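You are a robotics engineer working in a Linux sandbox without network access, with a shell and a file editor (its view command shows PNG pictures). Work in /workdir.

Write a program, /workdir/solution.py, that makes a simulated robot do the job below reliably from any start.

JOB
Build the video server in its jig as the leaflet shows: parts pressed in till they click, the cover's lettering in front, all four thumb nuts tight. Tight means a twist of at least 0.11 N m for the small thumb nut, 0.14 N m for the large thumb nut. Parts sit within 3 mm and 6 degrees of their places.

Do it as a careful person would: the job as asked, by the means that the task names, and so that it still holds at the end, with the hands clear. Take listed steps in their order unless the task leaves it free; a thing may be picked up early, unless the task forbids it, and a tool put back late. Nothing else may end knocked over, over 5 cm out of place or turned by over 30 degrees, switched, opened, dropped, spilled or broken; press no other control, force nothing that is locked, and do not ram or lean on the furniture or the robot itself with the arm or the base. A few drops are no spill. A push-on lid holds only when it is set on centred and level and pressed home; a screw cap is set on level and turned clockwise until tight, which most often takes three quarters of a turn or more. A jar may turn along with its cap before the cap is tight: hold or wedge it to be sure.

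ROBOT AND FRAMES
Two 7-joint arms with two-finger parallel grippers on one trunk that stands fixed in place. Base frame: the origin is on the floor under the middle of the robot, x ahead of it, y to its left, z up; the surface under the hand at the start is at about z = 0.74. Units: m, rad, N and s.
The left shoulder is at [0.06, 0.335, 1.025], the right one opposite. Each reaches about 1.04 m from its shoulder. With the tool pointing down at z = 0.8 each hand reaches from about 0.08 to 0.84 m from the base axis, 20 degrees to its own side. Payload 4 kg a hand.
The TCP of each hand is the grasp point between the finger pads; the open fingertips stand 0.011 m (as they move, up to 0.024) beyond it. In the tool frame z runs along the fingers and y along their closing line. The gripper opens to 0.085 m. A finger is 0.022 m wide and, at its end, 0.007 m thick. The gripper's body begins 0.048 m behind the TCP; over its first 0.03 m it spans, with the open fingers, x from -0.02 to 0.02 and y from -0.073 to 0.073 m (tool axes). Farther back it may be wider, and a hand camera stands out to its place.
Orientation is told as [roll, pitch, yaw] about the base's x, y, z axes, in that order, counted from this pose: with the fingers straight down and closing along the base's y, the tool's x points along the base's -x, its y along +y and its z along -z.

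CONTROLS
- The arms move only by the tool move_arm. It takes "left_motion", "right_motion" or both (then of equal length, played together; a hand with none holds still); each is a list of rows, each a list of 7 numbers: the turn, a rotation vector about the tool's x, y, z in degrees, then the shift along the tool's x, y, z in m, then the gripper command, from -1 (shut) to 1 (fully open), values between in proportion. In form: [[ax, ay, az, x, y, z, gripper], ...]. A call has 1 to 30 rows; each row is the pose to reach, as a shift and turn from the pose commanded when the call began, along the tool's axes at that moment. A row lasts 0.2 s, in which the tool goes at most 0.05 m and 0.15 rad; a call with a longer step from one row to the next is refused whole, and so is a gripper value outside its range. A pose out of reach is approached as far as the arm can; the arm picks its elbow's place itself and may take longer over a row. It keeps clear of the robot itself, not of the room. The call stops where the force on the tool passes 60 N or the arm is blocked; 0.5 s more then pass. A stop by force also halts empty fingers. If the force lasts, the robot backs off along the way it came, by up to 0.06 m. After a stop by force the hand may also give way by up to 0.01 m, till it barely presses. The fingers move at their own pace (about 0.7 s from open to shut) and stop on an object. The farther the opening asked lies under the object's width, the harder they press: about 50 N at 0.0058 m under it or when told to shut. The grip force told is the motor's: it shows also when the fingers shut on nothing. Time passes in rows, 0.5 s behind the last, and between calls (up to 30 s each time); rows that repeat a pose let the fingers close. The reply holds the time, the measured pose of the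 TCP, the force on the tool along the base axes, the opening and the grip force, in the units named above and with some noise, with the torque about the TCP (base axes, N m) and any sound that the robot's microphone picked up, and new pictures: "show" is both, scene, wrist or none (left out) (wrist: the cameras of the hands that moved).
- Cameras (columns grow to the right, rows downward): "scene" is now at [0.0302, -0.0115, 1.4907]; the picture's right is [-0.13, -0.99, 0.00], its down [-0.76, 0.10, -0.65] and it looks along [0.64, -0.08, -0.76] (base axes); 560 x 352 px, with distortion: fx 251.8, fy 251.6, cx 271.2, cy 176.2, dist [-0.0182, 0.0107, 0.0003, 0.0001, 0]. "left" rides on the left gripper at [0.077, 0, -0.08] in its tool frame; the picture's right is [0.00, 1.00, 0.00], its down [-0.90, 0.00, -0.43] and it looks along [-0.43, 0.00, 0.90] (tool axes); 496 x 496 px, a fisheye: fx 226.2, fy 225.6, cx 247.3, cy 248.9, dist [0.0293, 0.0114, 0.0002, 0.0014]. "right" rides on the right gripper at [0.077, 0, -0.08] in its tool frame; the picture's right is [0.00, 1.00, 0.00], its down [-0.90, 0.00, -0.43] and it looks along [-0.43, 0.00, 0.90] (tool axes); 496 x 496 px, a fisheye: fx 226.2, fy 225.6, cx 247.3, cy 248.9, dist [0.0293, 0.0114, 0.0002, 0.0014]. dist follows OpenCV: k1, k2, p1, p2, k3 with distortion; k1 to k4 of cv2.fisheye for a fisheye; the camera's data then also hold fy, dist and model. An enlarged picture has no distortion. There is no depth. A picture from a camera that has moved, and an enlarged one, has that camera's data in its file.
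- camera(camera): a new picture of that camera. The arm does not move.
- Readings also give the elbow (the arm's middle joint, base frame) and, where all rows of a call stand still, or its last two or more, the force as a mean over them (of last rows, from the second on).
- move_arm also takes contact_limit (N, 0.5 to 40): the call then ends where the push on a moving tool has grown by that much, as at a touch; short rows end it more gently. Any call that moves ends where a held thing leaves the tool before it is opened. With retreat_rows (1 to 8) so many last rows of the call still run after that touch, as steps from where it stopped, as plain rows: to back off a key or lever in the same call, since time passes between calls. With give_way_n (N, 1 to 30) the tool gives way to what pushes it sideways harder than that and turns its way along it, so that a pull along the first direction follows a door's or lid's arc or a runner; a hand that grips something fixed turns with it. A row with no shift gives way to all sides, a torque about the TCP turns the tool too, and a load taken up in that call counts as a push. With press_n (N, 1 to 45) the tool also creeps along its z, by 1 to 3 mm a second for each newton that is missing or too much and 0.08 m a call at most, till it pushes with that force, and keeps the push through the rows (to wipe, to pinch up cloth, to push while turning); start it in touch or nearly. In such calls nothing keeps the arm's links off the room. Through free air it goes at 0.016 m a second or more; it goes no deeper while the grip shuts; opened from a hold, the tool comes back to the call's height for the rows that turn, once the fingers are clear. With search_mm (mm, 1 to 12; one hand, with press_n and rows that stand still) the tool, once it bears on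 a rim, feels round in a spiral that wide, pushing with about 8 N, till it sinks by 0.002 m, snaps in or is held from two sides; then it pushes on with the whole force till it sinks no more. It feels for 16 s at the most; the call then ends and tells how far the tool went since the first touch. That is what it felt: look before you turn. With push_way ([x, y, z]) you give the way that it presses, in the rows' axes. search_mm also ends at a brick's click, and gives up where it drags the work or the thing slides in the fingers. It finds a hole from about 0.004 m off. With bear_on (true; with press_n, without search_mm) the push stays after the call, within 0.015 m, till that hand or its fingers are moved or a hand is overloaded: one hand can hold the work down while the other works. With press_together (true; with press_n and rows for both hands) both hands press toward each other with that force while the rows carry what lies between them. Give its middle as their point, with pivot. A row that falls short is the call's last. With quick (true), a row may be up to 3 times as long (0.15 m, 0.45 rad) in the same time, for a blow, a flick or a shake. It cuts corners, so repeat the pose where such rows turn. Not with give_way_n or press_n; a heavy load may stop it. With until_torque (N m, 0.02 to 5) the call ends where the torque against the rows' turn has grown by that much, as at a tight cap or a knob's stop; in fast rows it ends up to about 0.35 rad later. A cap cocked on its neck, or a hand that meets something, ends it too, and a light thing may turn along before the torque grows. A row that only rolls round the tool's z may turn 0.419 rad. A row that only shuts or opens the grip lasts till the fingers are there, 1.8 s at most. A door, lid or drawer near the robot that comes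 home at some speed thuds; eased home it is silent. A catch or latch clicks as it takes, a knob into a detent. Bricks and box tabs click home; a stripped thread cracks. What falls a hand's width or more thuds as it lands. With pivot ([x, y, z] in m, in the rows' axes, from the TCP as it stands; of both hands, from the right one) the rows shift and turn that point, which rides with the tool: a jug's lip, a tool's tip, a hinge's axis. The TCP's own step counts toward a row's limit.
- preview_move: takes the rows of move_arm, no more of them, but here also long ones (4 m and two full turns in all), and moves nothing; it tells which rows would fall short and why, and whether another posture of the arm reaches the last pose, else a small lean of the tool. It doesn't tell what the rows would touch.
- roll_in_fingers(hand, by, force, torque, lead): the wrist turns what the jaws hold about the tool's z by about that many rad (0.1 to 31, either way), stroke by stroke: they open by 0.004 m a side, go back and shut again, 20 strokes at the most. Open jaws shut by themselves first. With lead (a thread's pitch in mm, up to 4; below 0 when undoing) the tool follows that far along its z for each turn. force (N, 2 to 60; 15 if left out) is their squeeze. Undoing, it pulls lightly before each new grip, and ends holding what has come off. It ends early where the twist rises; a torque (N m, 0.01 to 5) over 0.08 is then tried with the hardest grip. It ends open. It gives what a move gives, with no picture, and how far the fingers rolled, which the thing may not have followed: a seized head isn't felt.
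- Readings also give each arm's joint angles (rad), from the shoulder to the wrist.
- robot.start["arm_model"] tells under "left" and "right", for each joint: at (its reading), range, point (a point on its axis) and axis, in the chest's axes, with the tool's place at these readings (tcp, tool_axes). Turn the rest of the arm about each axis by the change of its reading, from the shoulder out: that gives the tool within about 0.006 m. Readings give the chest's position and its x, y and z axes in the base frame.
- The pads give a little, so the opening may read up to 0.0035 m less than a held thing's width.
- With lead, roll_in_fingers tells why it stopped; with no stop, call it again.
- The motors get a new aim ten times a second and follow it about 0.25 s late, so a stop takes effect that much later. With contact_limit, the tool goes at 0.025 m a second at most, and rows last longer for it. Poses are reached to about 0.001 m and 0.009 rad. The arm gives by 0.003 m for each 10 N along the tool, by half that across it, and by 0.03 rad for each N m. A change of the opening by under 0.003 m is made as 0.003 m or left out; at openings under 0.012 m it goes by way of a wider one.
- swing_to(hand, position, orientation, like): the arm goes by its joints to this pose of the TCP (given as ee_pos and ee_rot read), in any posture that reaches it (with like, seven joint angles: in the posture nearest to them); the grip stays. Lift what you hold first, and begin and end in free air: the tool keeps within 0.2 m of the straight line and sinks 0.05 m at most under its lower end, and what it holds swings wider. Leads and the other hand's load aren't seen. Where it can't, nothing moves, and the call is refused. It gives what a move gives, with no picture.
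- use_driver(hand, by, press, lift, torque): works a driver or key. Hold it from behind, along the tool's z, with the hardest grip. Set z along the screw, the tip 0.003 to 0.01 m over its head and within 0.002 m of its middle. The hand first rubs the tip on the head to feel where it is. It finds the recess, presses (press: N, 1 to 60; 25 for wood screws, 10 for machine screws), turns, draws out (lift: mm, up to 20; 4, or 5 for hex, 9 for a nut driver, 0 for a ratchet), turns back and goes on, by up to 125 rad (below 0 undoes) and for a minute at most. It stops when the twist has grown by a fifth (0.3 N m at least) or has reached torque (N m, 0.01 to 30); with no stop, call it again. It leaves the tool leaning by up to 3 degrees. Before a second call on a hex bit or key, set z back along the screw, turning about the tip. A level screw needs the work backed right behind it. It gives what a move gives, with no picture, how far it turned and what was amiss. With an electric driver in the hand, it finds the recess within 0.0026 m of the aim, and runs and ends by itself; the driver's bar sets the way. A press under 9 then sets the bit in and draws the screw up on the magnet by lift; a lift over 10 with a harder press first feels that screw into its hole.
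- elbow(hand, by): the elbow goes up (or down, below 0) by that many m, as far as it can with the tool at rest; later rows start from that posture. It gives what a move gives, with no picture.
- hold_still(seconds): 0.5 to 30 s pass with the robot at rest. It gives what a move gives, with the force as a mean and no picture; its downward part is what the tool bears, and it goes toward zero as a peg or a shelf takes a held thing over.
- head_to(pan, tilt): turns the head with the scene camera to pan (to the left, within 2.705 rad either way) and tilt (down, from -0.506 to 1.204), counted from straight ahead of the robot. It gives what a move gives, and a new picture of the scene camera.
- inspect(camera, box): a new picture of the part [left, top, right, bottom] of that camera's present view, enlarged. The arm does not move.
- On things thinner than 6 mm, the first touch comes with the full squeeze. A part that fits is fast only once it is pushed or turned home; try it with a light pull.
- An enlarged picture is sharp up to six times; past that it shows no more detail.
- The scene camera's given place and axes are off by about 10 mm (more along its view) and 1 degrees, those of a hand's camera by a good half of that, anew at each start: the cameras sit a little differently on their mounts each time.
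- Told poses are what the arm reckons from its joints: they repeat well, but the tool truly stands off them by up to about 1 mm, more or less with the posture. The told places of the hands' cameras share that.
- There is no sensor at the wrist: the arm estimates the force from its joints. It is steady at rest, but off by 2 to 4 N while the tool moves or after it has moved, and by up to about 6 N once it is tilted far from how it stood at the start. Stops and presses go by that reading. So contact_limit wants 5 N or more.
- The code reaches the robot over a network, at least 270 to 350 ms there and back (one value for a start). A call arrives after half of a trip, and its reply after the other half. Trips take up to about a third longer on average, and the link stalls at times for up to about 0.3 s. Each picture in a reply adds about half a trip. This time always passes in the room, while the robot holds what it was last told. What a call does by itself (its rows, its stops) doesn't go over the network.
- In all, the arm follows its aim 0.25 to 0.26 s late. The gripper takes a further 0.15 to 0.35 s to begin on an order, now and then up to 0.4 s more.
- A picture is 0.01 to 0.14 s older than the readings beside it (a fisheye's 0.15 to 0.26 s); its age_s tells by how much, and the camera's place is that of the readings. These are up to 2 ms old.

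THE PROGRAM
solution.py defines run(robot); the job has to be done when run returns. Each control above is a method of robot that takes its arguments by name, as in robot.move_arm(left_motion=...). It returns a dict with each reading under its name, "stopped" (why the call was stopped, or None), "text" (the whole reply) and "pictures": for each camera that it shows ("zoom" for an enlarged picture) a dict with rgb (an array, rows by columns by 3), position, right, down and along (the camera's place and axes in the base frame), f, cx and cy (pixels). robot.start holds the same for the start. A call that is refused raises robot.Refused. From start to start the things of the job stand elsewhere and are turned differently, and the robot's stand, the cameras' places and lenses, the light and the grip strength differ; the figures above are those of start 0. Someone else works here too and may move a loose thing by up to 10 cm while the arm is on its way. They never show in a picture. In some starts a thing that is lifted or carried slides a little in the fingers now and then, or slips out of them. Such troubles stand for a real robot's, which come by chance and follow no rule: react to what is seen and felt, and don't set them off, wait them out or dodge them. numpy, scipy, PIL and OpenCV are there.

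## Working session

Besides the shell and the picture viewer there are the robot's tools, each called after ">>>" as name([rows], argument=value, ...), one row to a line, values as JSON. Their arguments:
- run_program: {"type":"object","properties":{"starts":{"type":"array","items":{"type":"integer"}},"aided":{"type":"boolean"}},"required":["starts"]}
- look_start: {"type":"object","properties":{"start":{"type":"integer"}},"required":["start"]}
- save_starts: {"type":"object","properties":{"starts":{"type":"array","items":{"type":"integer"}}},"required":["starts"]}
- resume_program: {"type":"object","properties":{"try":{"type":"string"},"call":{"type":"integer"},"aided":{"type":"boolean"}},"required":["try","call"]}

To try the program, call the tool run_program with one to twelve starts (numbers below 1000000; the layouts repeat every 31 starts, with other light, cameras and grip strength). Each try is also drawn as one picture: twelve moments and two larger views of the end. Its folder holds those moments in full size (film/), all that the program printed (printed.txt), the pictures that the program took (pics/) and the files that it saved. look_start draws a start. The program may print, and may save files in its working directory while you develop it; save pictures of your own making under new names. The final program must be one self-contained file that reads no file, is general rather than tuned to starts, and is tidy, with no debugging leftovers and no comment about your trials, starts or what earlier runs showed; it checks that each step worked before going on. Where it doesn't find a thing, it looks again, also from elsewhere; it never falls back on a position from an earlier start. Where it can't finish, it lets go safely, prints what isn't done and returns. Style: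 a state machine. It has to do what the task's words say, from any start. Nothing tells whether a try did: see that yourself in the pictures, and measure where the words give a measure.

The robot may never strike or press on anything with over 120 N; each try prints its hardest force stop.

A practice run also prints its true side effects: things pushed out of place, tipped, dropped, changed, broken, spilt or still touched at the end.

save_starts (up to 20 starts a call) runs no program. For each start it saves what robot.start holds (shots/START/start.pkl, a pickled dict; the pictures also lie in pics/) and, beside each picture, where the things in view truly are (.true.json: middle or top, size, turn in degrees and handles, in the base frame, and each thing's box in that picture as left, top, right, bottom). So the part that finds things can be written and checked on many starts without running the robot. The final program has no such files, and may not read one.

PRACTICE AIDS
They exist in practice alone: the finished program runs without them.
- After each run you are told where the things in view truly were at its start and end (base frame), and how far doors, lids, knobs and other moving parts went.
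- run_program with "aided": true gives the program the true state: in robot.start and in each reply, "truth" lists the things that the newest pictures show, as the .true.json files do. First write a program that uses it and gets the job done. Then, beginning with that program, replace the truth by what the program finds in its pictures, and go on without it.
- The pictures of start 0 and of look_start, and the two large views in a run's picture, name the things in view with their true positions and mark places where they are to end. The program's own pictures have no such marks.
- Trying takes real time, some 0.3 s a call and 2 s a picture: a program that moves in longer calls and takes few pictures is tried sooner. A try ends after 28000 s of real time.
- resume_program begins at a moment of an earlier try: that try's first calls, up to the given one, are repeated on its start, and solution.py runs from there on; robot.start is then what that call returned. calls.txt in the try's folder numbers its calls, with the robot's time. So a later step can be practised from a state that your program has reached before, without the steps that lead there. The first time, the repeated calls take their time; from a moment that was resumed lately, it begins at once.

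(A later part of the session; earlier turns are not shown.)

```bash
cd /workdir && cat src/l_plan.py src/k_kin.py src/n_setup.py
```

```text
# ---------------------------------------------------------------- choosing grasps

PAD_HALF_WIDTH = 11 * MM
SPARE_SPOTS = [(x, y) for x in (-190, -140, -30, 10, 70, 120) for y in range(-300, 301, 50)]


class Grasps:
    """The ways to hold one kind of part: poses of the tool in the part's frame, with their widths and costs.

    A grasp on thin edges is not firm: the part may swing in it."""

    def __init__(self, kind):
        found = [(*entry, block.half.min() > MM) for axis, block in kind.grips
                 for entry in self._on(kind, axis, block.centre[0], block.half[0])]
        turned = kind.alike(np.eye(4))[:max(1, kind.turns // 2)]
        found = [(T @ tool @ side, *rest) for tool, *rest in found for T in turned for side in (spin(0), spin(math.pi))]
        self.tools, self.widths, self.costs, self.firm = (np.array(column) for column in zip(*found))

    @staticmethod
    def _on(kind, axis, centre, half):
        closing, width = np.eye(3)[axis], 2 * half[axis]
        others = [k for k in range(3) if k != axis]
        face = np.zeros((900, 3))
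        face[:, others] = pixel_grid(-half[others], half[others], 30)
        jaws = gripper(width + 6 * MM)
        for angle in np.radians(np.arange(0, 360, 7.5)):
            z = turn(closing * angle) @ np.eye(3)[others[1]]
            x = np.cross(closing, z)
            along, across = face @ z, face @ x
            room = max(0.0, across.max() - 0.7 * PAD_HALF_WIDTH)
            for slide in np.linspace(-room, room, 2 * min(4, round(room / 0.007)) + 3)[1:-1] if room > 0.004 else [0.0]:
                under = np.abs(across - slide) < PAD_HALF_WIDTH
                for bite in np.array([3.5, 5, 7, 9, 13, 20]) * MM:
                    depth = along[under].min() + bite
                    patch = face[under & (along < depth)]
                    tool = pose(centre + slide * x + (depth - tip_depth(width)) * z, np.c_[x, closing, z])
                    spread = np.linalg.norm(patch.std(0))
                    lever = np.linalg.norm((centre + patch.mean(0) - kind.middle)[:2])
                    if jaws.at(tool).clearance(kind.solid, 2 * MM) > MM:
                        yield tool, width, 2 * MM / spread + 3 * MM / bite + lever / 0.04


class Move:
    """One part's way from where it lies to a target, in one hand."""

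    def __init__(self, hand, tool, width, target):
        self.hand, self.tool, self.width, self.target = hand, tool, width, target
        self.in_hand, self.share, self.setbacks = inverse(tool), 0.0, 0


class Target:
    """A pose for a part, in the server or set aside, and from how high above it the part comes straight down."""

    def __init__(self, T, rise, aside=False, cost=0.0, coaxial=False):
        self.pose, self.rise, self.aside, self.cost, self.coaxial = T, rise, aside, cost, coaxial


def strain(hand, tools, rise, easy_tilt):
    """The cost of reaching each of these poses and the one above it."""
    tilt = np.arccos(np.clip(-tools[:, 2, 2], -1, 1))
    cost = np.full(len(tools), np.inf)
    usable = tilt < 1.35 * easy_tilt
    above = tools[usable].copy()
    above[:, 2, 3] += rise
    margin = np.minimum(hand.kinematics.margin(tools[usable]), hand.kinematics.margin(above))
    cost[usable] = np.where(margin > 0, 0.5 * (1 - margin) ** 2 + (tilt[usable] / easy_tilt) ** 2, np.inf)
    return cost


def hidden_share(eye, points, scene):
    return (scene.cast(eye, unit(points - eye))[0] < np.linalg.norm(points - eye, axis=1) - 0.015).mean()


def flips(T):
    """How many quarter turns a part at this pose is from standing upright."""
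    return round(math.acos(np.clip(T[2, 2], -1, 1)) / (math.pi / 2))


def places_aside(kind, source, kit, scene):
    """Targets on free ground near by: a quarter turn nearer to upright or, at a cost, lying as before."""
    spots = []
    for x, y in SPARE_SPOTS:
        place = apply(kit, np.array([x, y, 0]) * MM)
        ground = ground_under(scene, place, kind.radius + 15 * MM)[:, 2]
        if np.ptp(ground) < MM and abs(ground[0] - place[2]) < 10 * MM:
            spots.append(np.r_[place[:2], ground[0]])
    spots = sorted(spots, key=lambda place: np.linalg.norm(place - source[:3, 3]))[:3]
    ups = [up for up in np.r_[kind.rests, -kind.rests[kind.rests[:, 2] == 0]]]
    return [Target(pose(place) @ T, 25 * MM, True, 4 * (flips(T) == flips(source)) + np.linalg.norm(place - source[:3, 3]))
            for place in spots for up in ups for T in [laid(kind, up, yaw) for yaw in np.arange(12) * math.pi / 6]
            if flips(T) == flips(source) - 1 or up @ source[2, :3] > 0.7]


def free_turn(hand, nut, kind, scene):
    """A long clockwise stroke on a nut at this pose, with a deep bite if there is room: first pose and angle."""
    width, step = 2 * kind.grips[0][1].half[0, 1], 0.05
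    jaws = gripper(width) + gripper(width + 7 * MM)
    for bite in (6 * MM, 3.4 * MM):
        above = pose(nut[:3, 3] + UP * (kind.size[2] - bite + tip_depth(width)), TOOL_DOWN)
        tools = np.array([above @ spin(angle) for angle in np.arange(0, 4 * math.pi, step)])
        (length, last), run = (0, 0), 0
        for index, margin in enumerate(hand.kinematics.margin(tools)):
            run = run + 1 if margin > 0.3 and jaws.at(tools[index]).clearance(scene, 3 * MM) > 0.5 * MM else 0
            length, last = max((length, last), (run, index))
        angle = min(4.9, (length - 5) * step)
        if angle > 1.5:
            break
    return tools[last] @ spin(-((length - 1) * step + angle) / 2), angle


def thumb_pose(hand, part, scene):
    """Where the shut fingertips bear on the middle of a part, their seam across its length; or None."""
    middle = part.centre()
    top = np.r_[middle[:2], ground_under(part.solid(), middle, 2 * MM)[:, 2].max() + tip_depth(0)]
    length = part.pose[:3, part.kind.size[:2].argmax()]
    tools = np.array([pose(top, tool_rotation(yaw)) for yaw in np.arange(24) * math.pi / 12])
    rooms = np.array([gripper(0.0).at(shifted(tool, -4 * MM * UP)).clearance(scene, 8 * MM) for tool in tools])
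    costs = (strain(hand, tools, 0.02, 1.0) + np.abs(tools[:, :3, 0] @ length) + 3 * MM / np.maximum(rooms, 1e-6)
             + 0.05 * np.abs(hand.kinematics.joints(tools)[2][:, 1] - hand.reading('joint angles')[6]))
    return tools[costs.argmin()] if costs.min() < 5 else None


def plan_move(hands, grasps, source, targets, scene):
    """The cheapest Move that is in reach and clear of the scene at both ends, or None."""
    options = []
    for hand in hands:
        picking = grasps.costs + strain(hand, source @ grasps.tools, 12 * MM, 0.8)
        usable = np.nonzero(picking < np.inf)[0]
        tools = grasps.tools[usable]
        for target in targets:
            costs = picking[usable] + strain(hand, target.pose @ tools, target.rise, 0.95 if target.aside else 0.45)
            costs += target.cost + np.where(grasps.firm[usable] | target.aside, 0, np.inf)
            if target.coaxial:
                costs[(tools[:, 2, 2] > -0.9999) | (np.abs(tools[:, :2, 3]).max(1) > 0.1 * MM)] = np.inf
            options += [(cost, index, hand, target) for cost, index in zip(costs, usable) if cost < np.inf]

    def tightness(T, index, play):
        tool, width = T @ grasps.tools[index], grasps.widths[index]
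        room = join([gripper(width), gripper(width + 2 * play)]).at(tool).clearance(scene, 8 * MM)
        return np.inf if room < 1.2 * MM else 1.2 * MM / room

    best, least, at_source = None, np.inf, {}
    for cost, index, hand, target in sorted(options, key=lambda option: option[0]):
        if cost + 0.3 >= least:
            break
        if index not in at_source:
            eye = apply(source @ grasps.tools[index], hand.mount[:3, 3]) + 0.025 * UP
            hidden = hidden_share(eye, source[None, :3, 3] + 0.01 * UP, scene)
            at_source[index] = tightness(source, index, 4 * MM) + 0.6 * hidden
        if cost + at_source[index] < least:
            cost += at_source[index] + tightness(target.pose, index, 3 * MM)
            if cost < least:
                best, least = Move(hand, grasps.tools[index], grasps.widths[index], target), cost
    return best


# ---------------------------------------------------------------- reach

class Kinematics:
    """An arm as shoulder, elbow and wrist: enough to tell what it reaches. Takes one pose or a stack of them."""

    SWIVELS = np.radians([20, 35, 50, 65])[:, None]

    def __init__(self, start, name):
        model = start['arm_model'][name]
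        chest = pose(start['chest position'], np.array(start['chest axes']).T)
        points = apply(chest, model['point'])
        axes = np.array(model['axis']) @ chest[:3, :3].T
        tool = chest @ pose(model['tcp'], np.array(model['tool_axes']).T)
        self.side = 1.0 if name == 'left' else -1.0
        self.shoulder = points[1]
        self.upper = np.linalg.norm(points[3] - points[1])
        self.fore = np.linalg.norm(points[5] - points[3])
        self.hand = np.linalg.norm(tool[:3, 3] - points[5])
        self.bend_limit = model['range'][5][1]
        self.roll_limit = model['range'][6][1]
        self.roll_sense = np.sign(axes[6] @ tool[:3, 2])
        self.roll_zero = 0.0
        self.roll_zero = model['at'][6] - self._wrist(tool, unit(points[5] - points[3])[None])[1][0]

    def _wrist(self, T, forearms):
        x, y, z = np.moveaxis(forearms @ T[..., :3, :3], -1, 0)
        return np.arctan2(np.hypot(x, y), z), wrap(self.roll_zero - self.roll_sense * np.arctan2(-x, y))

    def joints(self, T):
        """Spare reach, and the last two joints for a few places of the elbow."""
        span = (T[..., :3, 3] - self.hand * T[..., :3, 2] - self.shoulder)[..., None, :]
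        length = np.linalg.norm(span, axis=-1, keepdims=True)
        spare = self.upper + self.fore - length[..., 0, 0]
        length = np.minimum(length, self.upper + self.fore - 1e-4)
        along = unit(span)
        upward = unit(UP - along * along[..., 2:])
        outward = self.side * np.cross(upward, along)
        ahead = (self.upper ** 2 - self.fore ** 2 + length ** 2) / (2 * length)
        radius = np.sqrt(np.maximum(self.upper ** 2 - ahead ** 2, 0.0))
        elbows = ahead * along + radius * (np.cos(self.SWIVELS) * upward + np.sin(self.SWIVELS) * outward)
        return (spare, *self._wrist(T, unit(length * along - elbows)))

    def margin(self, T):
        """Above 0 where the pose is in reach, 1 where it is reached with ease."""
        spare, bend, roll = self.joints(T)
        wrist = np.minimum.reduce([(self.bend_limit - 0.08 - bend) / 0.3, (bend - 0.3) / 0.3,
                                   (self.roll_limit - 0.12 - np.abs(roll)) / 0.4])
        return np.minimum.reduce([(spare - 0.008) / 0.03, (0.47 - spare) / 0.05, np.sort(wrist)[..., -2],
                                  np.ones_like(spare)])

    def roll(self, T):
        return self.joints(T)[2][1]

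    def within_reach(self, T):
        """The pose, leaning away from the shoulder as far as the arm needs to get there."""
        axis = unit(np.cross(T[:3, 3] - self.shoulder, UP))
        for _ in range(40):
            if self.joints(T)[0] > 0.01:
                break
            T = nudged(T, np.r_[0, 0, 0, 0.015 * axis])
        return T


# ---------------------------------------------------------------- finding the kit and tuning the cameras

TABLE_LEVEL = 0.74


def find_kit(picture):
    """Roughly where the chassis stands, from the blue mat in a picture of the scene camera; or None."""
    view, cell = View(picture, camera_pose(picture)), 4 * MM
    mat_size = 2 * MAT.half[0]
    xs, ys = np.arange(0.15, 1.2, cell), np.arange(-0.9, 0.9, cell)
    ground = np.stack(np.meshgrid(xs, ys, [TABLE_LEVEL + mat_size[2]]), -1)[:, :, 0]
    pixels = view.project(ground)
    tones, seen = tone(sample(view.smooth(0.5), pixels)), view.holds(pixels)
    tones -= np.median(tones[seen], 0)
    blue = seen & (np.abs(tones - [-0.1, -0.42, -0.01]) < [0.6, 0.2, 0.06]).all(-1)
    blue = cv2.morphologyEx(np.uint8(blue), cv2.MORPH_OPEN, np.ones((3, 3), np.uint8))
    _, labels = cv2.connectedComponents(cv2.dilate(blue, np.ones((9, 9), np.uint8)))
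    if not blue.any():
        return None
    points = ground[(labels == np.bincount(labels[blue > 0]).argmax()) & (blue > 0)]
    centre, size, angle = cv2.minAreaRect(np.float32(points[:, :2]))
    if np.abs(np.sort(size) - mat_size[:2]).max() > 0.05:
        return None
    yaw = wrap(2 * math.radians(angle + 90 * (size[0] > size[1]))) / 2
    return pose([*centre, ground[0, 0, 2]]) @ spin(yaw) @ pose(-MAT.centre[0] * [1, 1, 0])


def tuning_poses(hand, kit):
    """Six poses from which the hand's camera sees the chassis, turned and leaning differently."""
    side, outward = hand.kinematics.side, unit((kit[:3, 3] - hand.kinematics.shoulder) * [1, 1, 0])
    for yaw, lean in ((1.57, 0.4), (0, 0.4), (0, 0), (1.57, 0), (3.14, 0), (-1.57, 0)):
        rotation = tool_rotation(math.atan2(outward[1], outward[0]) + side * (yaw + 0.3), np.cross(outward, UP) * lean)
        yield pose(kit[:3, 3] - rotation @ (hand.mount[:3, 3] + (0.25 + 0.1 * lean) * SIGHT), rotation)


def tune(views, told_mount, kit, level=None):
    """Where the camera truly sits on its hand, where the chassis stands, and the share of its edges met."""
    mount = told_mount
    for span in (0.04, 0.008, 0.003):
        sights, shares = [], []
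        for view in views:
            view.pose = view.told = view.tool @ mount
            ground = (MAT + TABLE).at(kit)
            T = snap([Evidence(view, ground + view.hand)], CHASSIS.solid, kit, span, 1.6 * span,
                     3 * MM if span > 0.01 else 2 * MM)[1]
            share, T = fit([view], CHASSIS.solid, T, ground, min(0.008, 0.6 * span),
                           (0.005, 0.005, 0.03, 0.02, 0.02, 0.03))
            sights.append((view.tool, inverse(view.told) @ T))
            shares.append(share)

        def misfits(x, start=kit):
            camera, T = told_mount @ nudged(np.eye(4), x[:6]), nudged(start, x[6:])
            rows = [offset(inverse(tool @ camera) @ T, seen) / [3e-4, 3e-4, 6e-4, 0.003, 0.003, 0.002]
                    for tool, seen in sights]
            touched = 0.0 if level is None else (T[2, 3] - level) / 1e-4
            return np.concatenate(rows + [x[:6] / [0.008, 0.008, 0.008, 0.012, 0.012, 0.012], T[2, :2] / 0.002,
                                          [touched]])

        x = least_squares(misfits, np.zeros(12), loss='soft_l1', f_scale=2, x_scale=1e-3).x
        mount, kit = told_mount @ nudged(np.eye(4), x[:6]), nudged(kit, x[6:])
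    return mount, kit, float(np.median(shares))
```

```bash
cd /workdir && cat src/a_geom.py src/b_solid.py src/d_parts.py
```

```text
"""Builds the video server in its jig, in the order of the leaflet.

Every part is a small solid model. The hand cameras find a part by its colours and
measure it by fitting the model's edges to enlarged pictures. Grasps are chosen from
a few per part by reach and clearance. A state machine takes each part through
find, grip, carry, seat and check, and goes back a state wherever a check fails.
"""
import functools
import math

import cv2
import numpy as np
from scipy.optimize import least_squares
from scipy.spatial.transform import Rotation

MM = 0.001
UP = np.array([0.0, 0.0, 1.0])
TOOL_DOWN = np.diag([-1.0, 1.0, -1.0])


# ---------------------------------------------------------------- poses

def unit(v):
    v = np.asarray(v, float)
    return v / (np.linalg.norm(v, axis=-1, keepdims=True) + 1e-20)


def turn(vector):
    return Rotation.from_rotvec(vector).as_matrix()


def turn_of(matrix):
    return Rotation.from_matrix(matrix[:3, :3]).as_rotvec()


def pose(position=(0, 0, 0), rotation=None):
    T = np.eye(4)
    T[:3, 3] = position
    if rotation is not None:
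        T[:3, :3] = rotation
    return T


def spin(angle, axis=UP):
    return pose(rotation=turn(np.asarray(axis, float) * angle))


def inverse(T):
    return pose(-T[:3, :3].T @ T[:3, 3], T[:3, :3].T)


def apply(T, points):
    return np.asarray(points, float) @ T[:3, :3].T + T[:3, 3]


def shifted(T, shift):
    """The pose moved along the base's axes."""
    return pose(T[:3, 3] + shift, T[:3, :3])


def nudged(T, step):
    """The pose shifted by step[:3] and turned about its own origin by step[3:], in base axes."""
    return pose(T[:3, 3] + step[:3], turn(step[3:]) @ T[:3, :3])


def offset(T, reference):
    """The step that nudged() needs to bring reference to T."""
    return np.r_[T[:3, 3] - reference[:3, 3], turn_of(T[:3, :3] @ reference[:3, :3].T)]


def gap(A, B):
    """Distance and angle between two poses."""
    step = offset(A, B)
    return np.linalg.norm(step[:3]), np.linalg.norm(step[3:])


def wrap(angle):
    return (angle + math.pi) % (2 * math.pi) - math.pi


def swing_between(a, b):
    """Rotation vector of the shortest turn from direction a to direction b."""
    axis = np.cross(a, b)
    return unit(axis + [1e-9, 0, 0]) * math.atan2(np.linalg.norm(axis), np.dot(a, b))


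def tool_rotation(yaw, lean=(0, 0, 0)):
    return turn(lean) @ turn(UP * yaw) @ TOOL_DOWN


def yaw_and_lean(T):
    lean = swing_between(-UP, T[:3, 2])
    flat = turn(-lean) @ T[:3, :3] @ TOOL_DOWN
    return math.atan2(flat[1, 0], flat[0, 0]), lean


# ---------------------------------------------------------------- solids

class Solid:
    """Boxes and upright cylinders, each with its own axes and a paint."""

    FIELDS = ('centre', 'half', 'axes', 'round', 'paint')

    def __init__(self, centre, half, axes, round, paint):
        self.centre, self.half, self.axes, self.round, self.paint = centre, half, axes, round, paint

    def __add__(self, other):
        return join([self, other])

    def __getitem__(self, chosen):
        return Solid(*(getattr(self, field)[chosen] for field in self.FIELDS))

    def __len__(self):
        return len(self.centre)

    def at(self, T):
        return Solid(apply(T, self.centre), self.half, T[:3, :3] @ self.axes, self.round, self.paint)

    def corners(self):
        signs = np.array([[x, y, z] for x in (-1, 1) for y in (-1, 1) for z in (-1, 1)])
        return (self.centre[:, None] + (signs * self.half[:, None]) @ self.axes.transpose(0, 2, 1)).reshape(-1, 3)

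    def extent(self, normals):
        """How far each piece reaches from its centre along each of its own row of normals."""
        reach = np.abs(normals @ self.axes) * self.half[:, None]
        flat = np.where(self.round[:, None], np.hypot(reach[..., 0], reach[..., 1]), reach[..., 0] + reach[..., 1])
        return flat + reach[..., 2]

    def clearance(self, other, enough=0.03):
        """The least distance to the other solid, by separating axes; below 0 where they overlap."""
        mine, theirs = (np.einsum('mij,mj->mi', np.abs(s.axes), s.half) for s in (self, other))
        close = np.abs(self.centre[:, None] - other.centre) < mine[:, None] + theirs + enough
        first, second = np.nonzero(close.all(2))
        if not len(first):
            return enough
        a, b = self[first], other[second]
        apart = (b.centre - a.centre)[:, None]
        axes_a, axes_b = a.axes.transpose(0, 2, 1), b.axes.transpose(0, 2, 1)
        crossed = np.cross(axes_a[:, :, None], axes_b[:, None]).reshape(-1, 9, 3)
        normals = unit(np.concatenate([axes_a, axes_b, crossed, apart, apart * [1, 1, 0]], 1) + 1e-7)
        spaces = np.abs((normals * apart).sum(2)) - a.extent(normals) - b.extent(normals)
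        return min(enough, spaces.max(1).min())

    def cast(self, origin, rays):
        """For each ray the distance to the first piece, that piece (-1 for none) and its normal."""
        depth, piece, normal = np.full(len(rays), np.inf), np.full(len(rays), -1), np.zeros((len(rays), 3))
        toward = self.centre - origin
        miss = np.square(toward).sum(1) - np.square(rays @ toward.T)
        ray, hit = np.nonzero(miss < np.square(self.half).sum(1))
        start = np.einsum('mi,mij->mj', -toward, self.axes)[hit]
        way = np.einsum('ni,nij->nj', rays[ray], self.axes[hit]) + 1e-12
        half, is_round = self.half[hit], self.round[hit]
        enter, leave = (-np.sign(way) * half - start) / way, (np.sign(way) * half - start) / way
        a, b = np.square(way[:, :2]).sum(1), (way[:, :2] * start[:, :2]).sum(1)
        room = b ** 2 - a * (np.square(start[:, :2]).sum(1) - half[:, 0] ** 2)
        root = np.sqrt(np.maximum(room, 0))
        enter[is_round, :2] = ((-b - root) / a)[is_round, None]
        leave[is_round, :2] = ((-b + root) / a)[is_round, None]
        first = enter.max(1)
        met = np.nonzero((first < leave.min(1)) & (first > 0))[0]
        met = met[np.argsort(-first[met])]
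        face = enter[met].argmax(1)
        local = -np.sign(way[met]) * np.eye(3)[face]
        curved = is_round[met] & (face < 2)
        local[curved] = unit((start[met] + first[met, None] * way[met]) * [1, 1, 0])[curved]
        depth[ray[met]], piece[ray[met]] = first[met], hit[met]
        normal[ray[met]] = np.einsum('nij,nj->ni', self.axes[hit[met]], local)
        return depth, piece, normal

    def edges(self, eye, spacing):
        """Points along the edges and outlines, with their directions and their pieces."""
        points, ways, owners = [], [], []
        for index, (centre, half, axes) in enumerate(zip(self.centre, self.half, self.axes)):
            local, lines = (eye - centre) @ axes, []
            facing = np.abs(local) > half
            if self.round[index]:
                angles = np.linspace(0, 2 * math.pi, max(12, int(6.3 * half[0] / spacing)), endpoint=False)
                ring = np.stack([np.cos(angles), np.sin(angles), 0 * angles], 1)
                for end in (1, -1) if half[2] > 0.2 * MM else (np.sign(local[2]),):
                    lines.append((ring * half + end * half * UP, np.cross(UP, ring)))
                away = max(math.hypot(local[0], local[1]), half[0])
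                for angle in math.atan2(local[1], local[0]) + np.array([-1, 1]) * math.acos(half[0] / away):
                    lines.append(_line(half * [math.cos(angle), math.sin(angle), 0], 2, half[2], spacing))
            else:
                for along, (a, b) in enumerate(((1, 2), (0, 2), (0, 1))):
                    for side_a, side_b in ((1, 1), (1, -1), (-1, 1), (-1, -1)):
                        faces = [k for k, side in ((a, side_a), (b, side_b)) if facing[k] and local[k] * side > 0]
                        if any(half[a + b - k] > 0.2 * MM for k in faces):
                            middle = np.zeros(3)
                            middle[[a, b]] = side_a * half[a], side_b * half[b]
                            lines.append(_line(middle, along, half[along], spacing))
            for where, way in lines:
                points.append(centre + where @ axes.T)
                ways.append(way @ axes.T)
                owners.append(np.full(len(where), index))
        return np.concatenate(points), np.concatenate(ways), np.concatenate(owners)


def _line(middle, along, half, spacing):
    count = int(2 * half / spacing + 0.4)
    way = np.tile(np.eye(3)[along], (count, 1))
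    return middle + way * ((np.arange(count) + 0.5) / max(count, 1) * 2 - 1)[:, None] * half, way


def join(solids):
    solids = list(solids)
    return Solid(*(np.concatenate([getattr(s, field) for s in solids]) for field in Solid.FIELDS))


def box(paint, x, y, size_x, size_y, bottom, top, is_round=False):
    """All measures of the models are in mm."""
    return Solid(np.array([[x, y, (bottom + top) / 2]]) * MM, np.array([[size_x, size_y, top - bottom]]) * MM / 2,
                 np.eye(3)[None], np.array([is_round]), np.array([paint], dtype='U8'))


def rod(paint, x, y, diameter, bottom, top):
    return box(paint, x, y, diameter, diameter, bottom, top, True)


def frame(paint, x, y, size_x, size_y, wall, bottom, top):
    """Four walls round an opening of this size."""
    return join([box(paint, x + s * (size_x + wall) / 2, y, wall, size_y + 2 * wall, bottom, top) for s in (-1, 1)]
                + [box(paint, x, y + s * (size_y + wall) / 2, size_x, wall, bottom, top) for s in (-1, 1)])



# ---------------------------------------------------------------- the kit and the gripper

def spot(x, y, z):
    return pose(np.array([x, y, z]) * MM)


def both(make):
    return make(1) + make(-1)


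class Kind:
    """A kind of part, modelled as it stands in the server, with the origin under its middle.

    turns: in how many ways round it fits. grips: boxes with the axis along which the jaws may close on them.
    rests: the part's own directions that may point up when it lies loose.
    """

    def __init__(self, name, solid, turns=1, grips=(), rests=((0, 0, 1),)):
        self.name, self.solid, self.turns, self.grips = name, solid, turns, grips
        self.rests = np.array(rests, float)
        corners = solid.corners()
        self.middle = (corners.min(0) + corners.max(0)) / 2
        self.size = np.ptp(corners, axis=0)
        self.radius = np.linalg.norm(self.size) / 2

    def alike(self, T):
        """The poses that count the same as T."""
        return [T @ spin(2 * math.pi * k / self.turns) for k in range(self.turns)]

    def habit(self, T):
        """How much likelier than others this way to lie is: the first of the rests is the usual one."""
        return 0.12 * (abs(T[2, :3] @ self.rests[0]) if self.rests[0, 2] == 0 else max(T[2, 2], 0)) ** 4

    def apart(self, A, B):
        """Distance and angle between two poses of the part."""
        return min((gap(T @ pose(self.middle), B @ pose(self.middle)) for T in self.alike(A)), key=lambda g: g[1])


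def grip(axis, *measures):
    return axis, box('plain', *measures)


ON_X, ON_Y, UPRIGHT, UPSIDE_DOWN = (1, 0, 0), (0, 1, 0), (0, 0, 1), (0, 0, -1)
STUDS = ((-32, 70), (32, -6))
POSTS = ((0, 100), (0, -100))
STANDOFFS = ((-42, 25), (-38, -10), (-8, -8), (-4, 35), (8, 76), (38, 80)) + STUDS
CHIPS = ((-44, 48, 6, 8), (-18, 48, 6, 6), (-32, 0, 4, 14), (-8, -31, 14, 6), (26, -24, 8, 8), (26, -6, 6, 10),
         (26, 12, 6, 12), (44, -52, 6, 6))
CORNERS = ((16, 16), (16, -16), (-16, 16), (-16, -16))

CHASSIS = Kind('chassis', join(
    [box('plain', 0, 0, 120, 220, 0, 3.3), frame('steel', 0, 0, 108.6, 208.4, 2.4, 3, 9),
     frame('cream', 0, 0, 123, 223, 4.35, 0, 2.8), box('plain', 0, -35, 60, 2, 3, 9), box('plain', 0, -91, 60, 2, 3, 9)]
    + [rod('brass', x, y, 9.5, 3, 10) for x, y in STANDOFFS] + [rod('steel', x, y, 5, 10, 21) for x, y in STUDS]
    + [rod('steel', x, y, 7.25, 3, 86.2) + rod('steel', x, y, 5, 86.2, 96.6) for x, y in POSTS]))

BOARD = Kind('main board', join(
    [box('green', 0, 0, 100, 114, 0, 1.6), frame('black', -42, -14, 3.4, 68.7, 2.5, 1.6, 8.1),
     frame('cream', -8, -43, 36.7, 6.6, 2.5, 1.6, 8.2), frame('white', 8, 41, 29, 17, 2.5, 1.6, 6.5),
     frame('black', -4, 0, 41, 41, 2.5, 1.6, 8), box('steel', -4, 0, 27.7, 27.7, 1.6, 3.5),
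     box('steel', 42, 18, 15.6, 63.7, 1.6, 15.7)]
    + [rod('brass', x, y - 35, 10, 1.6, 1.65) + rod('hole', x, y - 35, 5.5, 1.6, 1.7) for x, y in STUDS]
    + [box('black', *chip, 1.6, 2.4) for chip in CHIPS]),
    grips=[grip(axis, 42, 18, 16, 64, 1.6, 15.6) for axis in (0, 1)]
    + [grip(axis, -4, 0, 46, 46, 1.6, 8) for axis in (0, 1)])


def thumb_nut(name, paint, width, height):
    solid = join([rod(paint, 0, 0, width + 0.85, 2.5, height - 0.6), rod(paint, 0, 0, width - 0.55, height - 0.6, height),
                  rod(paint, 0, 0, 10, 0, 2.5), rod('hole', 0, 0, 5, -0.05, height + 0.05)])
    return Kind(name, solid, turns=12, grips=[grip(1, 0, 0, 6, width, 2.5, height)], rests=[UPRIGHT, UPSIDE_DOWN, ON_X])


SMALL_NUT, LARGE_NUT = thumb_nut('small thumb nut', 'brass', 15, 11), thumb_nut('large thumb nut', 'steel', 18, 12)

POWER = Kind('power block', join([box('yellow', 0, 0, 32, 20, 6, 26), box('black', 0, 0, 28, 16, 0, 6),
                                  both(lambda s: box('black', 9 * s, 0, 1.2, 20.1, 6, 26.05))]),
             turns=2, grips=[grip(axis, 0, 0, 32, 20, 6, 26) for axis in (0, 1)],
             rests=[ON_Y, UPRIGHT, ON_X, UPSIDE_DOWN])

CARD = Kind('network card', join([box('blue', 0, 0, 44, 1.7, 8, 40), box('black', 0, 0, 36, 5.8, 0, 8),
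                                  box('black', 0, 0, 33.8, 10, 20.1, 36.9)]
                                 + [box('black', x, 0, 6, 3.8, 11, 16) for x in (-12, 0, 12)]),
            turns=2, grips=[grip(1, 0, 0, 34, 10, 20, 37), grip(0, 0, 0, 44, 1.7, 8, 40)], rests=[ON_Y, UPRIGHT])

MEMORY = Kind('memory module', join([box('green', 0, 0, 1.2, 68, 0, 30)]
                                    + [box('black', 0, y, 3.1, 12, 9, 26.5) for y in (-24, -8, 8, 24)]),
              turns=2, grips=[grip(0, 0, 0, 3, 60, 9, 27), grip(1, 0, 0, 1.2, 68, 0, 30)], rests=[UPRIGHT, ON_X])

SINK = Kind('heat sink', join([box('steel', 0, 0, 40, 40, 0, 20)]
                              + [box('hole', 0, y, 40.1, 1.6, 3.4, 20.05) for y in np.linspace(-17.6, 17.6, 12)]
                              + [rod('steel', x, y, 3.4, 20, 25) for x, y in CORNERS]),
            turns=2, grips=[grip(axis, 0, 0, 40, 40, 0, 20) for axis in (0, 1)], rests=[UPRIGHT, ON_X, ON_Y])

FAN = Kind('cooling fan', join([box('black', 0, 0, 40, 40, 0, 10), rod('hole', 0, 0, 35, 10, 10.05),
                                rod('cream', 0, 0, 12, 10, 10.1)]
                               + [rod('hole', x, y, 4.5, -0.05, 10.05) for x, y in CORNERS]),
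           turns=4, grips=[grip(1, 0, 0, 40, 40, 0, 10)], rests=[UPRIGHT, UPSIDE_DOWN, ON_X])

CAGE = Kind('disk cage', join([box('teal', 0, 0, 107, 51.7, 0, 4), box('teal', 0, 0, 107, 14.2, 4, 30),
                               both(lambda s: box('teal', 0, 24.35 * s, 107, 3, 4, 30)),
                               both(lambda s: box('teal', 51.9 * s, 0, 3.2, 51.7, 4, 30))]),
            turns=2, grips=[grip(1, 0, 0, 107, 52, 0, 30)], rests=[UPRIGHT, ON_Y])

DISK = Kind('small disk', box('steel', 0, 0, 100, 15, 0, 70) + box('black', 0, 0, 60, 15, 70, 70.1),
            turns=2, grips=[grip(1, 0, 0, 100, 15, 0, 70), grip(2, 0, 0, 100, 15, 0, 70)], rests=[UPRIGHT, ON_Y])

COVER = Kind('server cover', join(
    [box('black', 0, 0, 120, 220, 0, 86), box('black', 0, 0, 14.5, 82, 103, 112.5),
     both(lambda s: box('black', 0, 33 * s, 10, 8, 86, 103) + rod('hole', 0, 100 * s, 6.6, 86, 86.05))]
    + [box('hole', x, y, 26, 2.2, 86, 86.05) for x in (-31, 31) for y in range(11, 66, 6)]),
    grips=[grip(0, 0, 0, 14, 80, 103, 113)])

MAT = box('mat', 75, 0, 310, 740, -8, 0)
TABLE = box('table', 75, 0, 1200, 2000, -50, -8)
LEAFLET = box('print', 0, 0, 10, 520, 0, 335).at(spot(245, 0, -10) @ spin(0.62, ON_Y))
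HOLDERS = join([frame('cream', 55, 180, 5, 71, 2.4, 0, 9), frame('cream', 43.5, 260, 37.3, 6.6, 3, 0, 7)]
               + [frame('cream', 155, y, 103.4, 18.6, 2.4, 0, 7) for y in (-260, -320)]
               + [box('cream', 150, y, 80, 6, 0, 10) for y in (5, 55)])
FIXTURES = join([TABLE, MAT, LEAFLET, HOLDERS])


def link(start, end, thickness, width):
    """A bar of the gripper's linkage, between two points (y, z) of the tool's frame."""
    (y0, z0), (y1, z1) = start, end
    length = math.hypot(y1 - y0, z1 - z0)
    bar = box('hand', 0, 0, width, thickness, -0.4 * thickness, length + 0.4 * thickness)
    return bar.at(spot(0, y0, z0) @ spin(math.atan2(y0 - y1, z1 - z0), ON_X))


def tip_depth(opening):
    """How far the fingertips stand beyond the TCP."""
    return 11 * MM + 0.93 * (math.sqrt(57.15 ** 2 - (opening / MM / 2 - 4.7) ** 2) - 42.86) * MM


GRIPPER_BODY = join([box('hand', 0, 0, 40, 50, -62, -48), box('hand', 0, 0, 42, 84, -90, -62),
                     rod('hand', 0, 0, 78, -125, -88), box('hand', -43, 0, 26, 40, -125, -78),
                     box('hand', 85, 0, 40, 44, -125, -88), box('hand', 62, 0, 50, 92, -180, -122),
                     rod('hand', 0, 0, 96, -340, -125)])


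@functools.lru_cache(maxsize=256)
def gripper(opening):
    """The hand in the tool's frame."""
    side, tip = opening / MM / 2, tip_depth(opening) / MM
    pivot, joint = (side + 8.5, tip - 43), (side + 25.5, tip - 49.5)
    crank = np.interp(side, [0, 22, 42.5], [57, 63, 63.5]), np.interp(side, [0, 22, 42.5], [-63, -74, -86])
    finger = join([box('hand', 0, side + 3.5, 22, 7, tip - 37.5, tip),
                   box('hand', 0, side + 10, 14, 7, tip - 45, tip - 6.5), link(pivot, joint, 13, 27),
                   link((13.2, -77), pivot, 12.5, 37), link(joint, crank, 13, 27), link((31, -83), crank, 14, 12)])
    return join([finger, finger.at(spin(math.pi)), GRIPPER_BODY])
```

```bash
cd /workdir && grep -n '' runs/023_start8/log.txt | awk -F'[][ ]' '$2>=247' | cut -c1-250 | grep -v 'roll_in_fingers\|# rolled' | head -60; cat dev/lib.py
```

```text
217:[267 837s] !! TROUBLE the small thumb nut did not get tight
218:[267 837s] == recover small thumb nut
219:[267 837s] == survey small thumb nut
220:[284 866s] # recognise server cover 0.94/0.72 0.86/0.65 0.86/0.60 err [ 1.23  2.08 -1.26] tilt 0/0
221:[284 866s] # recognise disk cage 0.96/0.76 0.96/0.76 0.44/0.38 err [1.01 1.15 1.41] tilt 1/0
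222:[284 866s] # recognise small disk 1.07/0.67 1.07/0.67 1.07/0.67 err [0.29 1.63 1.76] tilt 0/0
223:[284 866s] # recognise small disk 1.02/0.74 1.01/0.74 0.89/0.67 err [0.66 1.8  1.45] tilt 0/0
224:[284 866s] # recognise power block 1.11/0.82 1.11/0.82 0.90/0.77 err [0.74 2.06 1.74] tilt 90/90
225:[284 866s] # recognise network card 1.06/0.78 1.04/0.77 1.04/0.76 err [1.19 1.12 1.  ] tilt 90/90
226:[284 866s] # recognise cooling fan 1.08/0.74 0.96/0.73 0.92/0.74 err [1.   1.96 1.08] tilt 15/15
227:[284 866s] # recognise heat sink 1.04/0.82 1.03/0.81 0.48/0.42 err [0.98 0.78 2.3 ] tilt 0/0
228:[284 866s] # recognise memory module 0.79/0.67 0.74/0.67 0.72/0.73 err [ 1.51  2.38 10.09] tilt 9/0
229:[284 866s] # recognise large thumb nut 1.34/0.87 1.33/0.86 1.01/0.67 err [ 1.21  1.34 -0.52] tilt 0/0
230:[284 866s] # recognise large thumb nut 1.34/0.89 1.33/0.88 1.01/0.67 err [1.5  0.84 1.1 ] tilt 0/0
231:[284 866s] # recognise small thumb nut 0.83/0.76 0.83/0.76 0.82/0.79 err [0.29 1.95 1.66] tilt 0/0
232:[284 866s] # recognise small thumb nut 1.15/0.86 1.14/0.85 0.80/0.64 err [0.77 1.87 1.67] tilt 0/0
233:[284 866s] == choose small thumb nut
234:[284 866s] == locate small thumb nut
235:[289 906s] # recognise small thumb nut 0.99/0.87 0.98/0.86 0.57/0.58 err [ 0.2   0.44 -0.86] tilt 0/0
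236:[289 906s] == secure small thumb nut
237:[289 906s] == screw small thumb nut
238:[289 906s] # stroke [ 612.2   -75.55  793.14   16.46 -179.25   -0.  ] 4.9
279:[335 1012s] !! TROUBLE the small thumb nut did not get tight
280:[335 1012s] == recover small thumb nut
281:[335 1012s] == locate small thumb nut
282:[339 1019s] # recognise small thumb nut 0.93/0.82 0.92/0.82 0.91/0.82 err [ 0.67  0.61 -0.17] tilt 0/0
283:[339 1019s] == secure small thumb nut
284:[339 1019s] == screw small thumb nut
285:[339 1019s] # stroke [ 612.67  -75.38  793.14   16.46 -179.25   -0.  ] 4.9
290:[349 1068s] == check small thumb nut
291:[350 1068s] # check small thumb nut 0.73 [-0.39  1.03 -0.97 -0.06 -0.   -0.  ] err [0.28 1.66 0.75] tilt 0/0
292:[350 1068s] == secure small thumb nut
293:[350 1068s] == choose small thumb nut
294:[350 1068s] == locate small thumb nut
295:[355 1080s] # recognise small thumb nut 1.18/0.89 1.18/0.89 0.77/0.60 err [0.68 1.57 1.86] tilt 0/0
296:[355 1080s] == plan small thumb nut
297:[355 1080s] # plan small thumb nut right tool [-0.   -0.   30.08] z [ 0.  0. -1.] y [-1.  0.  0.] w 15.0  [-31.99  70.    16.6 ] tilts [0, 0]
298:[355 1080s] == grip small thumb nut
299:[359 1094s] # pregrasp small thumb nut 0.89 [ 0.06  0.59  0.02 -0.04 -0.03  0.  ] err [0.74 2.17 1.89] tilt 0/0
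300:[361 1098s] # gripped small thumb nut 0.0149 0.015 43.6
301:[362 1100s] == align small thumb nut
302:[364 1107s] # in hand small thumb nut 0.81 [ 0.22  0.92  0.09 -0.03  0.22  0.  ] err [1.06 0.55 0.75] tilt 0/0
303:[364 1107s] # server 0.57 [-0.2   0.22 -0.48  0.1  -0.06 -0.05]
304:[364 1107s] == insert small thumb nut
305:[366 1111s]     move_arm {'contact_limit': 7} stopped in row 7 (right hand): CONTACT 
306:[366 1111s] # down small thumb nut [ 0.09 -0.3   5.08 -0.14  0.05  0.14] F [-0.6 -2.4  4.4] w 0.0149
307:[367 1114s]     move_arm {'press_n': 12, 'push_way': [-0.17, -0.09, 0.98], 'search_mm': 4} stopped in row 3 (right hand): it sank and bears again, or is held from two sides {'the right tool went since the first touch': [-0.001, -0.0018, -0.0056]}
308:[367 1114s] # searched small thumb nut [-0.91 -2.1  -0.52  0.15 -0.25  0.02] F [ 0.38 -2.94 10.78] w 0.0149
309:[370 1119s] == check small thumb nut
310:[371 1119s] # check small thumb nut 0.89 [-0.26  0.2   0.32 -0.02  0.21  0.  ] err [1.48 1.33 1.54] tilt 0/0
311:[371 1119s] == secure small thumb nut
312:[371 1119s] == screw small thumb nut
313:[371 1119s] # stroke [548.48   1.34 792.64 113.66 139.58   0.  ] 2.05
314:[393 1213s]     move_arm {} stopped in row 5 (right hand): the held thing left the tool 
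315:[393 1213s] # turned [2.32 0.36 3.26] [ 0.8 -2.   0.5] [0.548, 0.001, 0.765] -21.0
356:[434 1308s] !! TROUBLE the small thumb nut did not get tight
357:[434 1308s] == recover small thumb nut
358:[434 1308s] == locate small thumb nut
359:[439 1324s] # recognise small thumb nut 1.00/0.87 0.99/0.87 0.96/0.86 err [0.5  1.03 1.8 ] tilt 0/0
360:[439 1324s] == secure small thumb nut
import pickle,glob,sys,os,time
_ns=globals()
for _f in sorted(glob.glob('/workdir/src/*.py')): exec(compile(open(_f).read(),_f,'exec'),_ns)
np.set_printoptions(precision=4,suppress=True,linewidth=200)
def load(path):
    out=[]
    for o in pickle.load(open(path,'rb')):
        v=View(o,o['tool']@o['mount'],o['tool'],gripper(o['opening']).at(o['tool'])); v.o=o; v.name=o['name']; v.side=o['hand']; v.opening=o['opening']; v.mount=o['mount']; out.append(v)
    return out
def tile(ims,cols,path,size=None):
    ims=[cv2.resize(i,(size,size*i.shape[0]//i.shape[1]),interpolation=cv2.INTER_AREA if size<i.shape[1] else cv2.INTER_CUBIC) if size else i for i in ims]
    h=max(i.shape[0] for i in ims); w=max(i.shape[1] for i in ims); rows=(len(ims)+cols-1)//cols
    M=np.zeros((rows*h,cols*w,3),np.uint8)
    for k,i in enumerate(ims): M[k//cols*h:k//cols*h+i.shape[0],k%cols*w:k%cols*w+i.shape[1]]=i
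    cv2.imwrite(path,M[...,::-1])
def ortho(v,T,ax,off,x0,x1,y0,y1,res=0.00033,grid=0.01,gam=0.7):
    xs=np.arange(x0,x1,res); ys=np.arange(y0,y1,res); X,Y=np.meshgrid(xs,ys)
    P=np.zeros(X.shape+(3,)); P[...,ax[0]]=X; P[...,ax[1]]=Y; P[...,3-ax[0]-ax[1]]=off
    uv=v.project(apply(T,P)).astype(np.float32)
    im=cv2.remap(v.rgb,uv[...,0],uv[...,1],cv2.INTER_CUBIC)
    im=(255*(im/255.)**gam).astype(np.uint8)
    for x in np.arange(np.ceil(x0/grid)*grid,x1-res,grid):
        u=int(round((x-x0)/res)); im[::6,u]=(255,0,0); cv2.putText(im,f'{x*1000:.0f}',(u+2,12),0,0.35,(255,0,0),1)
    for y in np.arange(np.ceil(y0/grid)*grid,y1-res,grid):
        u=int(round((y-y0)/res)); im[u,::6]=(255,0,0); cv2.putText(im,f'{y*1000:.0f}',(2,u-2),0,0.35,(255,0,0),1)
    return im
def overlay(v,items,others=None,k=1.5,gam=0.7,spacing=5):
    im=cv2.resize((255*(v.rgb/255.)**gam).astype(np.uint8),None,fx=k,fy=k,interpolation=cv2.INTER_CUBIC)
    for j,(s,T) in enumerate(items):
        oth=[b.at(U) for i,(b,U) in enumerate(items) if i!=j]+([others] if others is not None else [])
        o=Outline(v,s,T,join(oth) if oth else None,spacing)
        for p in o.pixels:
            q=np.round(((p+0.5)*k-0.5)*16).astype(int); cv2.circle(im,(int(q[0]),int(q[1])),12,(255,0,0) if j%2==0 else (255,0,255),-1,cv2.LINE_AA,4)
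    return im
def geofit(views,build,par,T0,free,cal=None,reach=0.003,others=None,sig=1.0,pose_spread=(.01,.01,.01,.05,.05,.1),jit=0.0003,calfree=False,verbose=True):
    """fit geometry parameters (dict, mm), the pose and per-view jitter"""
    par=dict(par); n=len(views); names=list(free)
    D=np.eye(4) if cal is None else cal
    sp=np.r_[pose_spread,[0.01]*6 if calfree else [1e-7]*6,[jit]*(3*n)]
    def mk(i): 
        v=views[i]
        return lambda x:(shifted(v.tool@v.mount@nudged(D,x[6:12]),x[12+3*i:15+3*i]),nudged(T0,x[:6]))
    pl=[mk(i) for i in range(n)]
    x,sc=adjust([(v,build(**par),others,p) for v,p in zip(views,pl)],sp,reach)
    p0=dict(par)
    seen=lambda p,x:(lambda c,T:inverse(c)@T)(*p(x))
    for width in [1.2,0.8,0.8,0.6,0.5,0.4,0.4] if names else []:
        S=build(**par); dS=[build(**{**par,k:par[k]+0.01}) for k in names]
        O=[]
        for v,p in zip(views,pl):
            v.pose,T=p(x); scale=v.f/np.linalg.norm(T[:3,3]-v.pose[:3,3])
            o=Outline(v,S,T,others,4); o.search(seen(p,x),max(4,1.3*width*MM*scale)); 
            loc=np.einsum('ni,nij->nj',o.points-S.centre[o.owners],S.axes[o.owners])/S.half[o.owners]
            o.dp=np.stack([(d.centre[o.owners]+np.einsum('nij,nj->ni',d.axes[o.owners],loc*d.half[o.owners])-o.points)/0.01 for d in dS],2)
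            O.append((o,p,max(0.9,0.5*width*MM*scale)))
        for it in range(4):
            g=np.array([par[k]-p0[k] for k in names])
            A=np.diag(1/np.r_[sp,[sig]*len(names)]**2); b=-A@np.r_[x,g]
            for o,p,spread in O:
                now=seen(p,x); ap,tr,_=o.misfit(now,spread)
                ch=np.stack([offset(seen(p,x+st),now) for st in np.eye(len(x))*1e-6],1)/1e-6
                sl=o.slopes(now); J=np.c_[sl@ch,np.einsum('ni,nik->nk',sl[:,:3]@now[:3,:3],o.dp)]
                A+=J.T@(J*tr[:,None]); b+=J.T@(tr*ap)
            d=np.linalg.solve(A,b); x=x+d[:len(x)]
            for k,e in zip(names,d[len(x):]): par[k]+=e
            for o,p,_ in O: o.points=o.points+o.dp@d[len(x):]
        sc=np.concatenate([o.misfit(seen(p,x),1.3*s)[2] for o,p,s in O]).mean()
    for v,p in zip(views,pl): v.pose=p(x)[0]
    T=nudged(T0,x[:6])
    if verbose:
        print('score',round(sc,3),'pos',T[:3,3],'rot',np.degrees(turn_of(T)),'jit',np.round(np.abs(x[12:]).max()*1000,2))
        print({k:round(float(par[k]),2) for k in names})
    return par,T,nudged(D,x[6:12]),x
def load10(s):
    cal=pickle.load(open('/workdir/dev/cal10.pkl','rb')); V=load(f'/workdir/runs/010_start{s}/survey.pkl')
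    for v in V: v.pose=v.told=v.tool@cal[s,v.side][0]
    C=cal[s,'right'][1]
    for h in ('left','right'):
        cast=np.median([colour_cast(v,paints_seen(v,(FIXTURES+CHASSIS.solid).at(C)+v.hand),'mat') for v in V if v.side==h and v.name=='cal'],0)
        for v in V:
            if v.side==h: v.cast=cast
    return V,C
def note(*a): pass
def loadrun(name):
    D=pickle.load(open(f'/workdir/runs/{name}/dev.pkl','rb')); V=[]
    for o in D['views']:
        v=View(dict(o,rgb=cv2.imdecode(o['jpg'],1)),o['told'],o['tool'],gripper(o['opening']).at(o['tool']),o['cast']); v.o=o; v.call=o['call']; v.state=o['state']; V.append(v)
    return V,D
def jobat(D,snap):
    class R: start=D['start']
    J=Job(R); ns={}; src=open('/workdir/dev/hook.py').read(); exec(src[src.index('def restore'):src.index('def run(robot)')],_ns); restore(J,snap); return J
```

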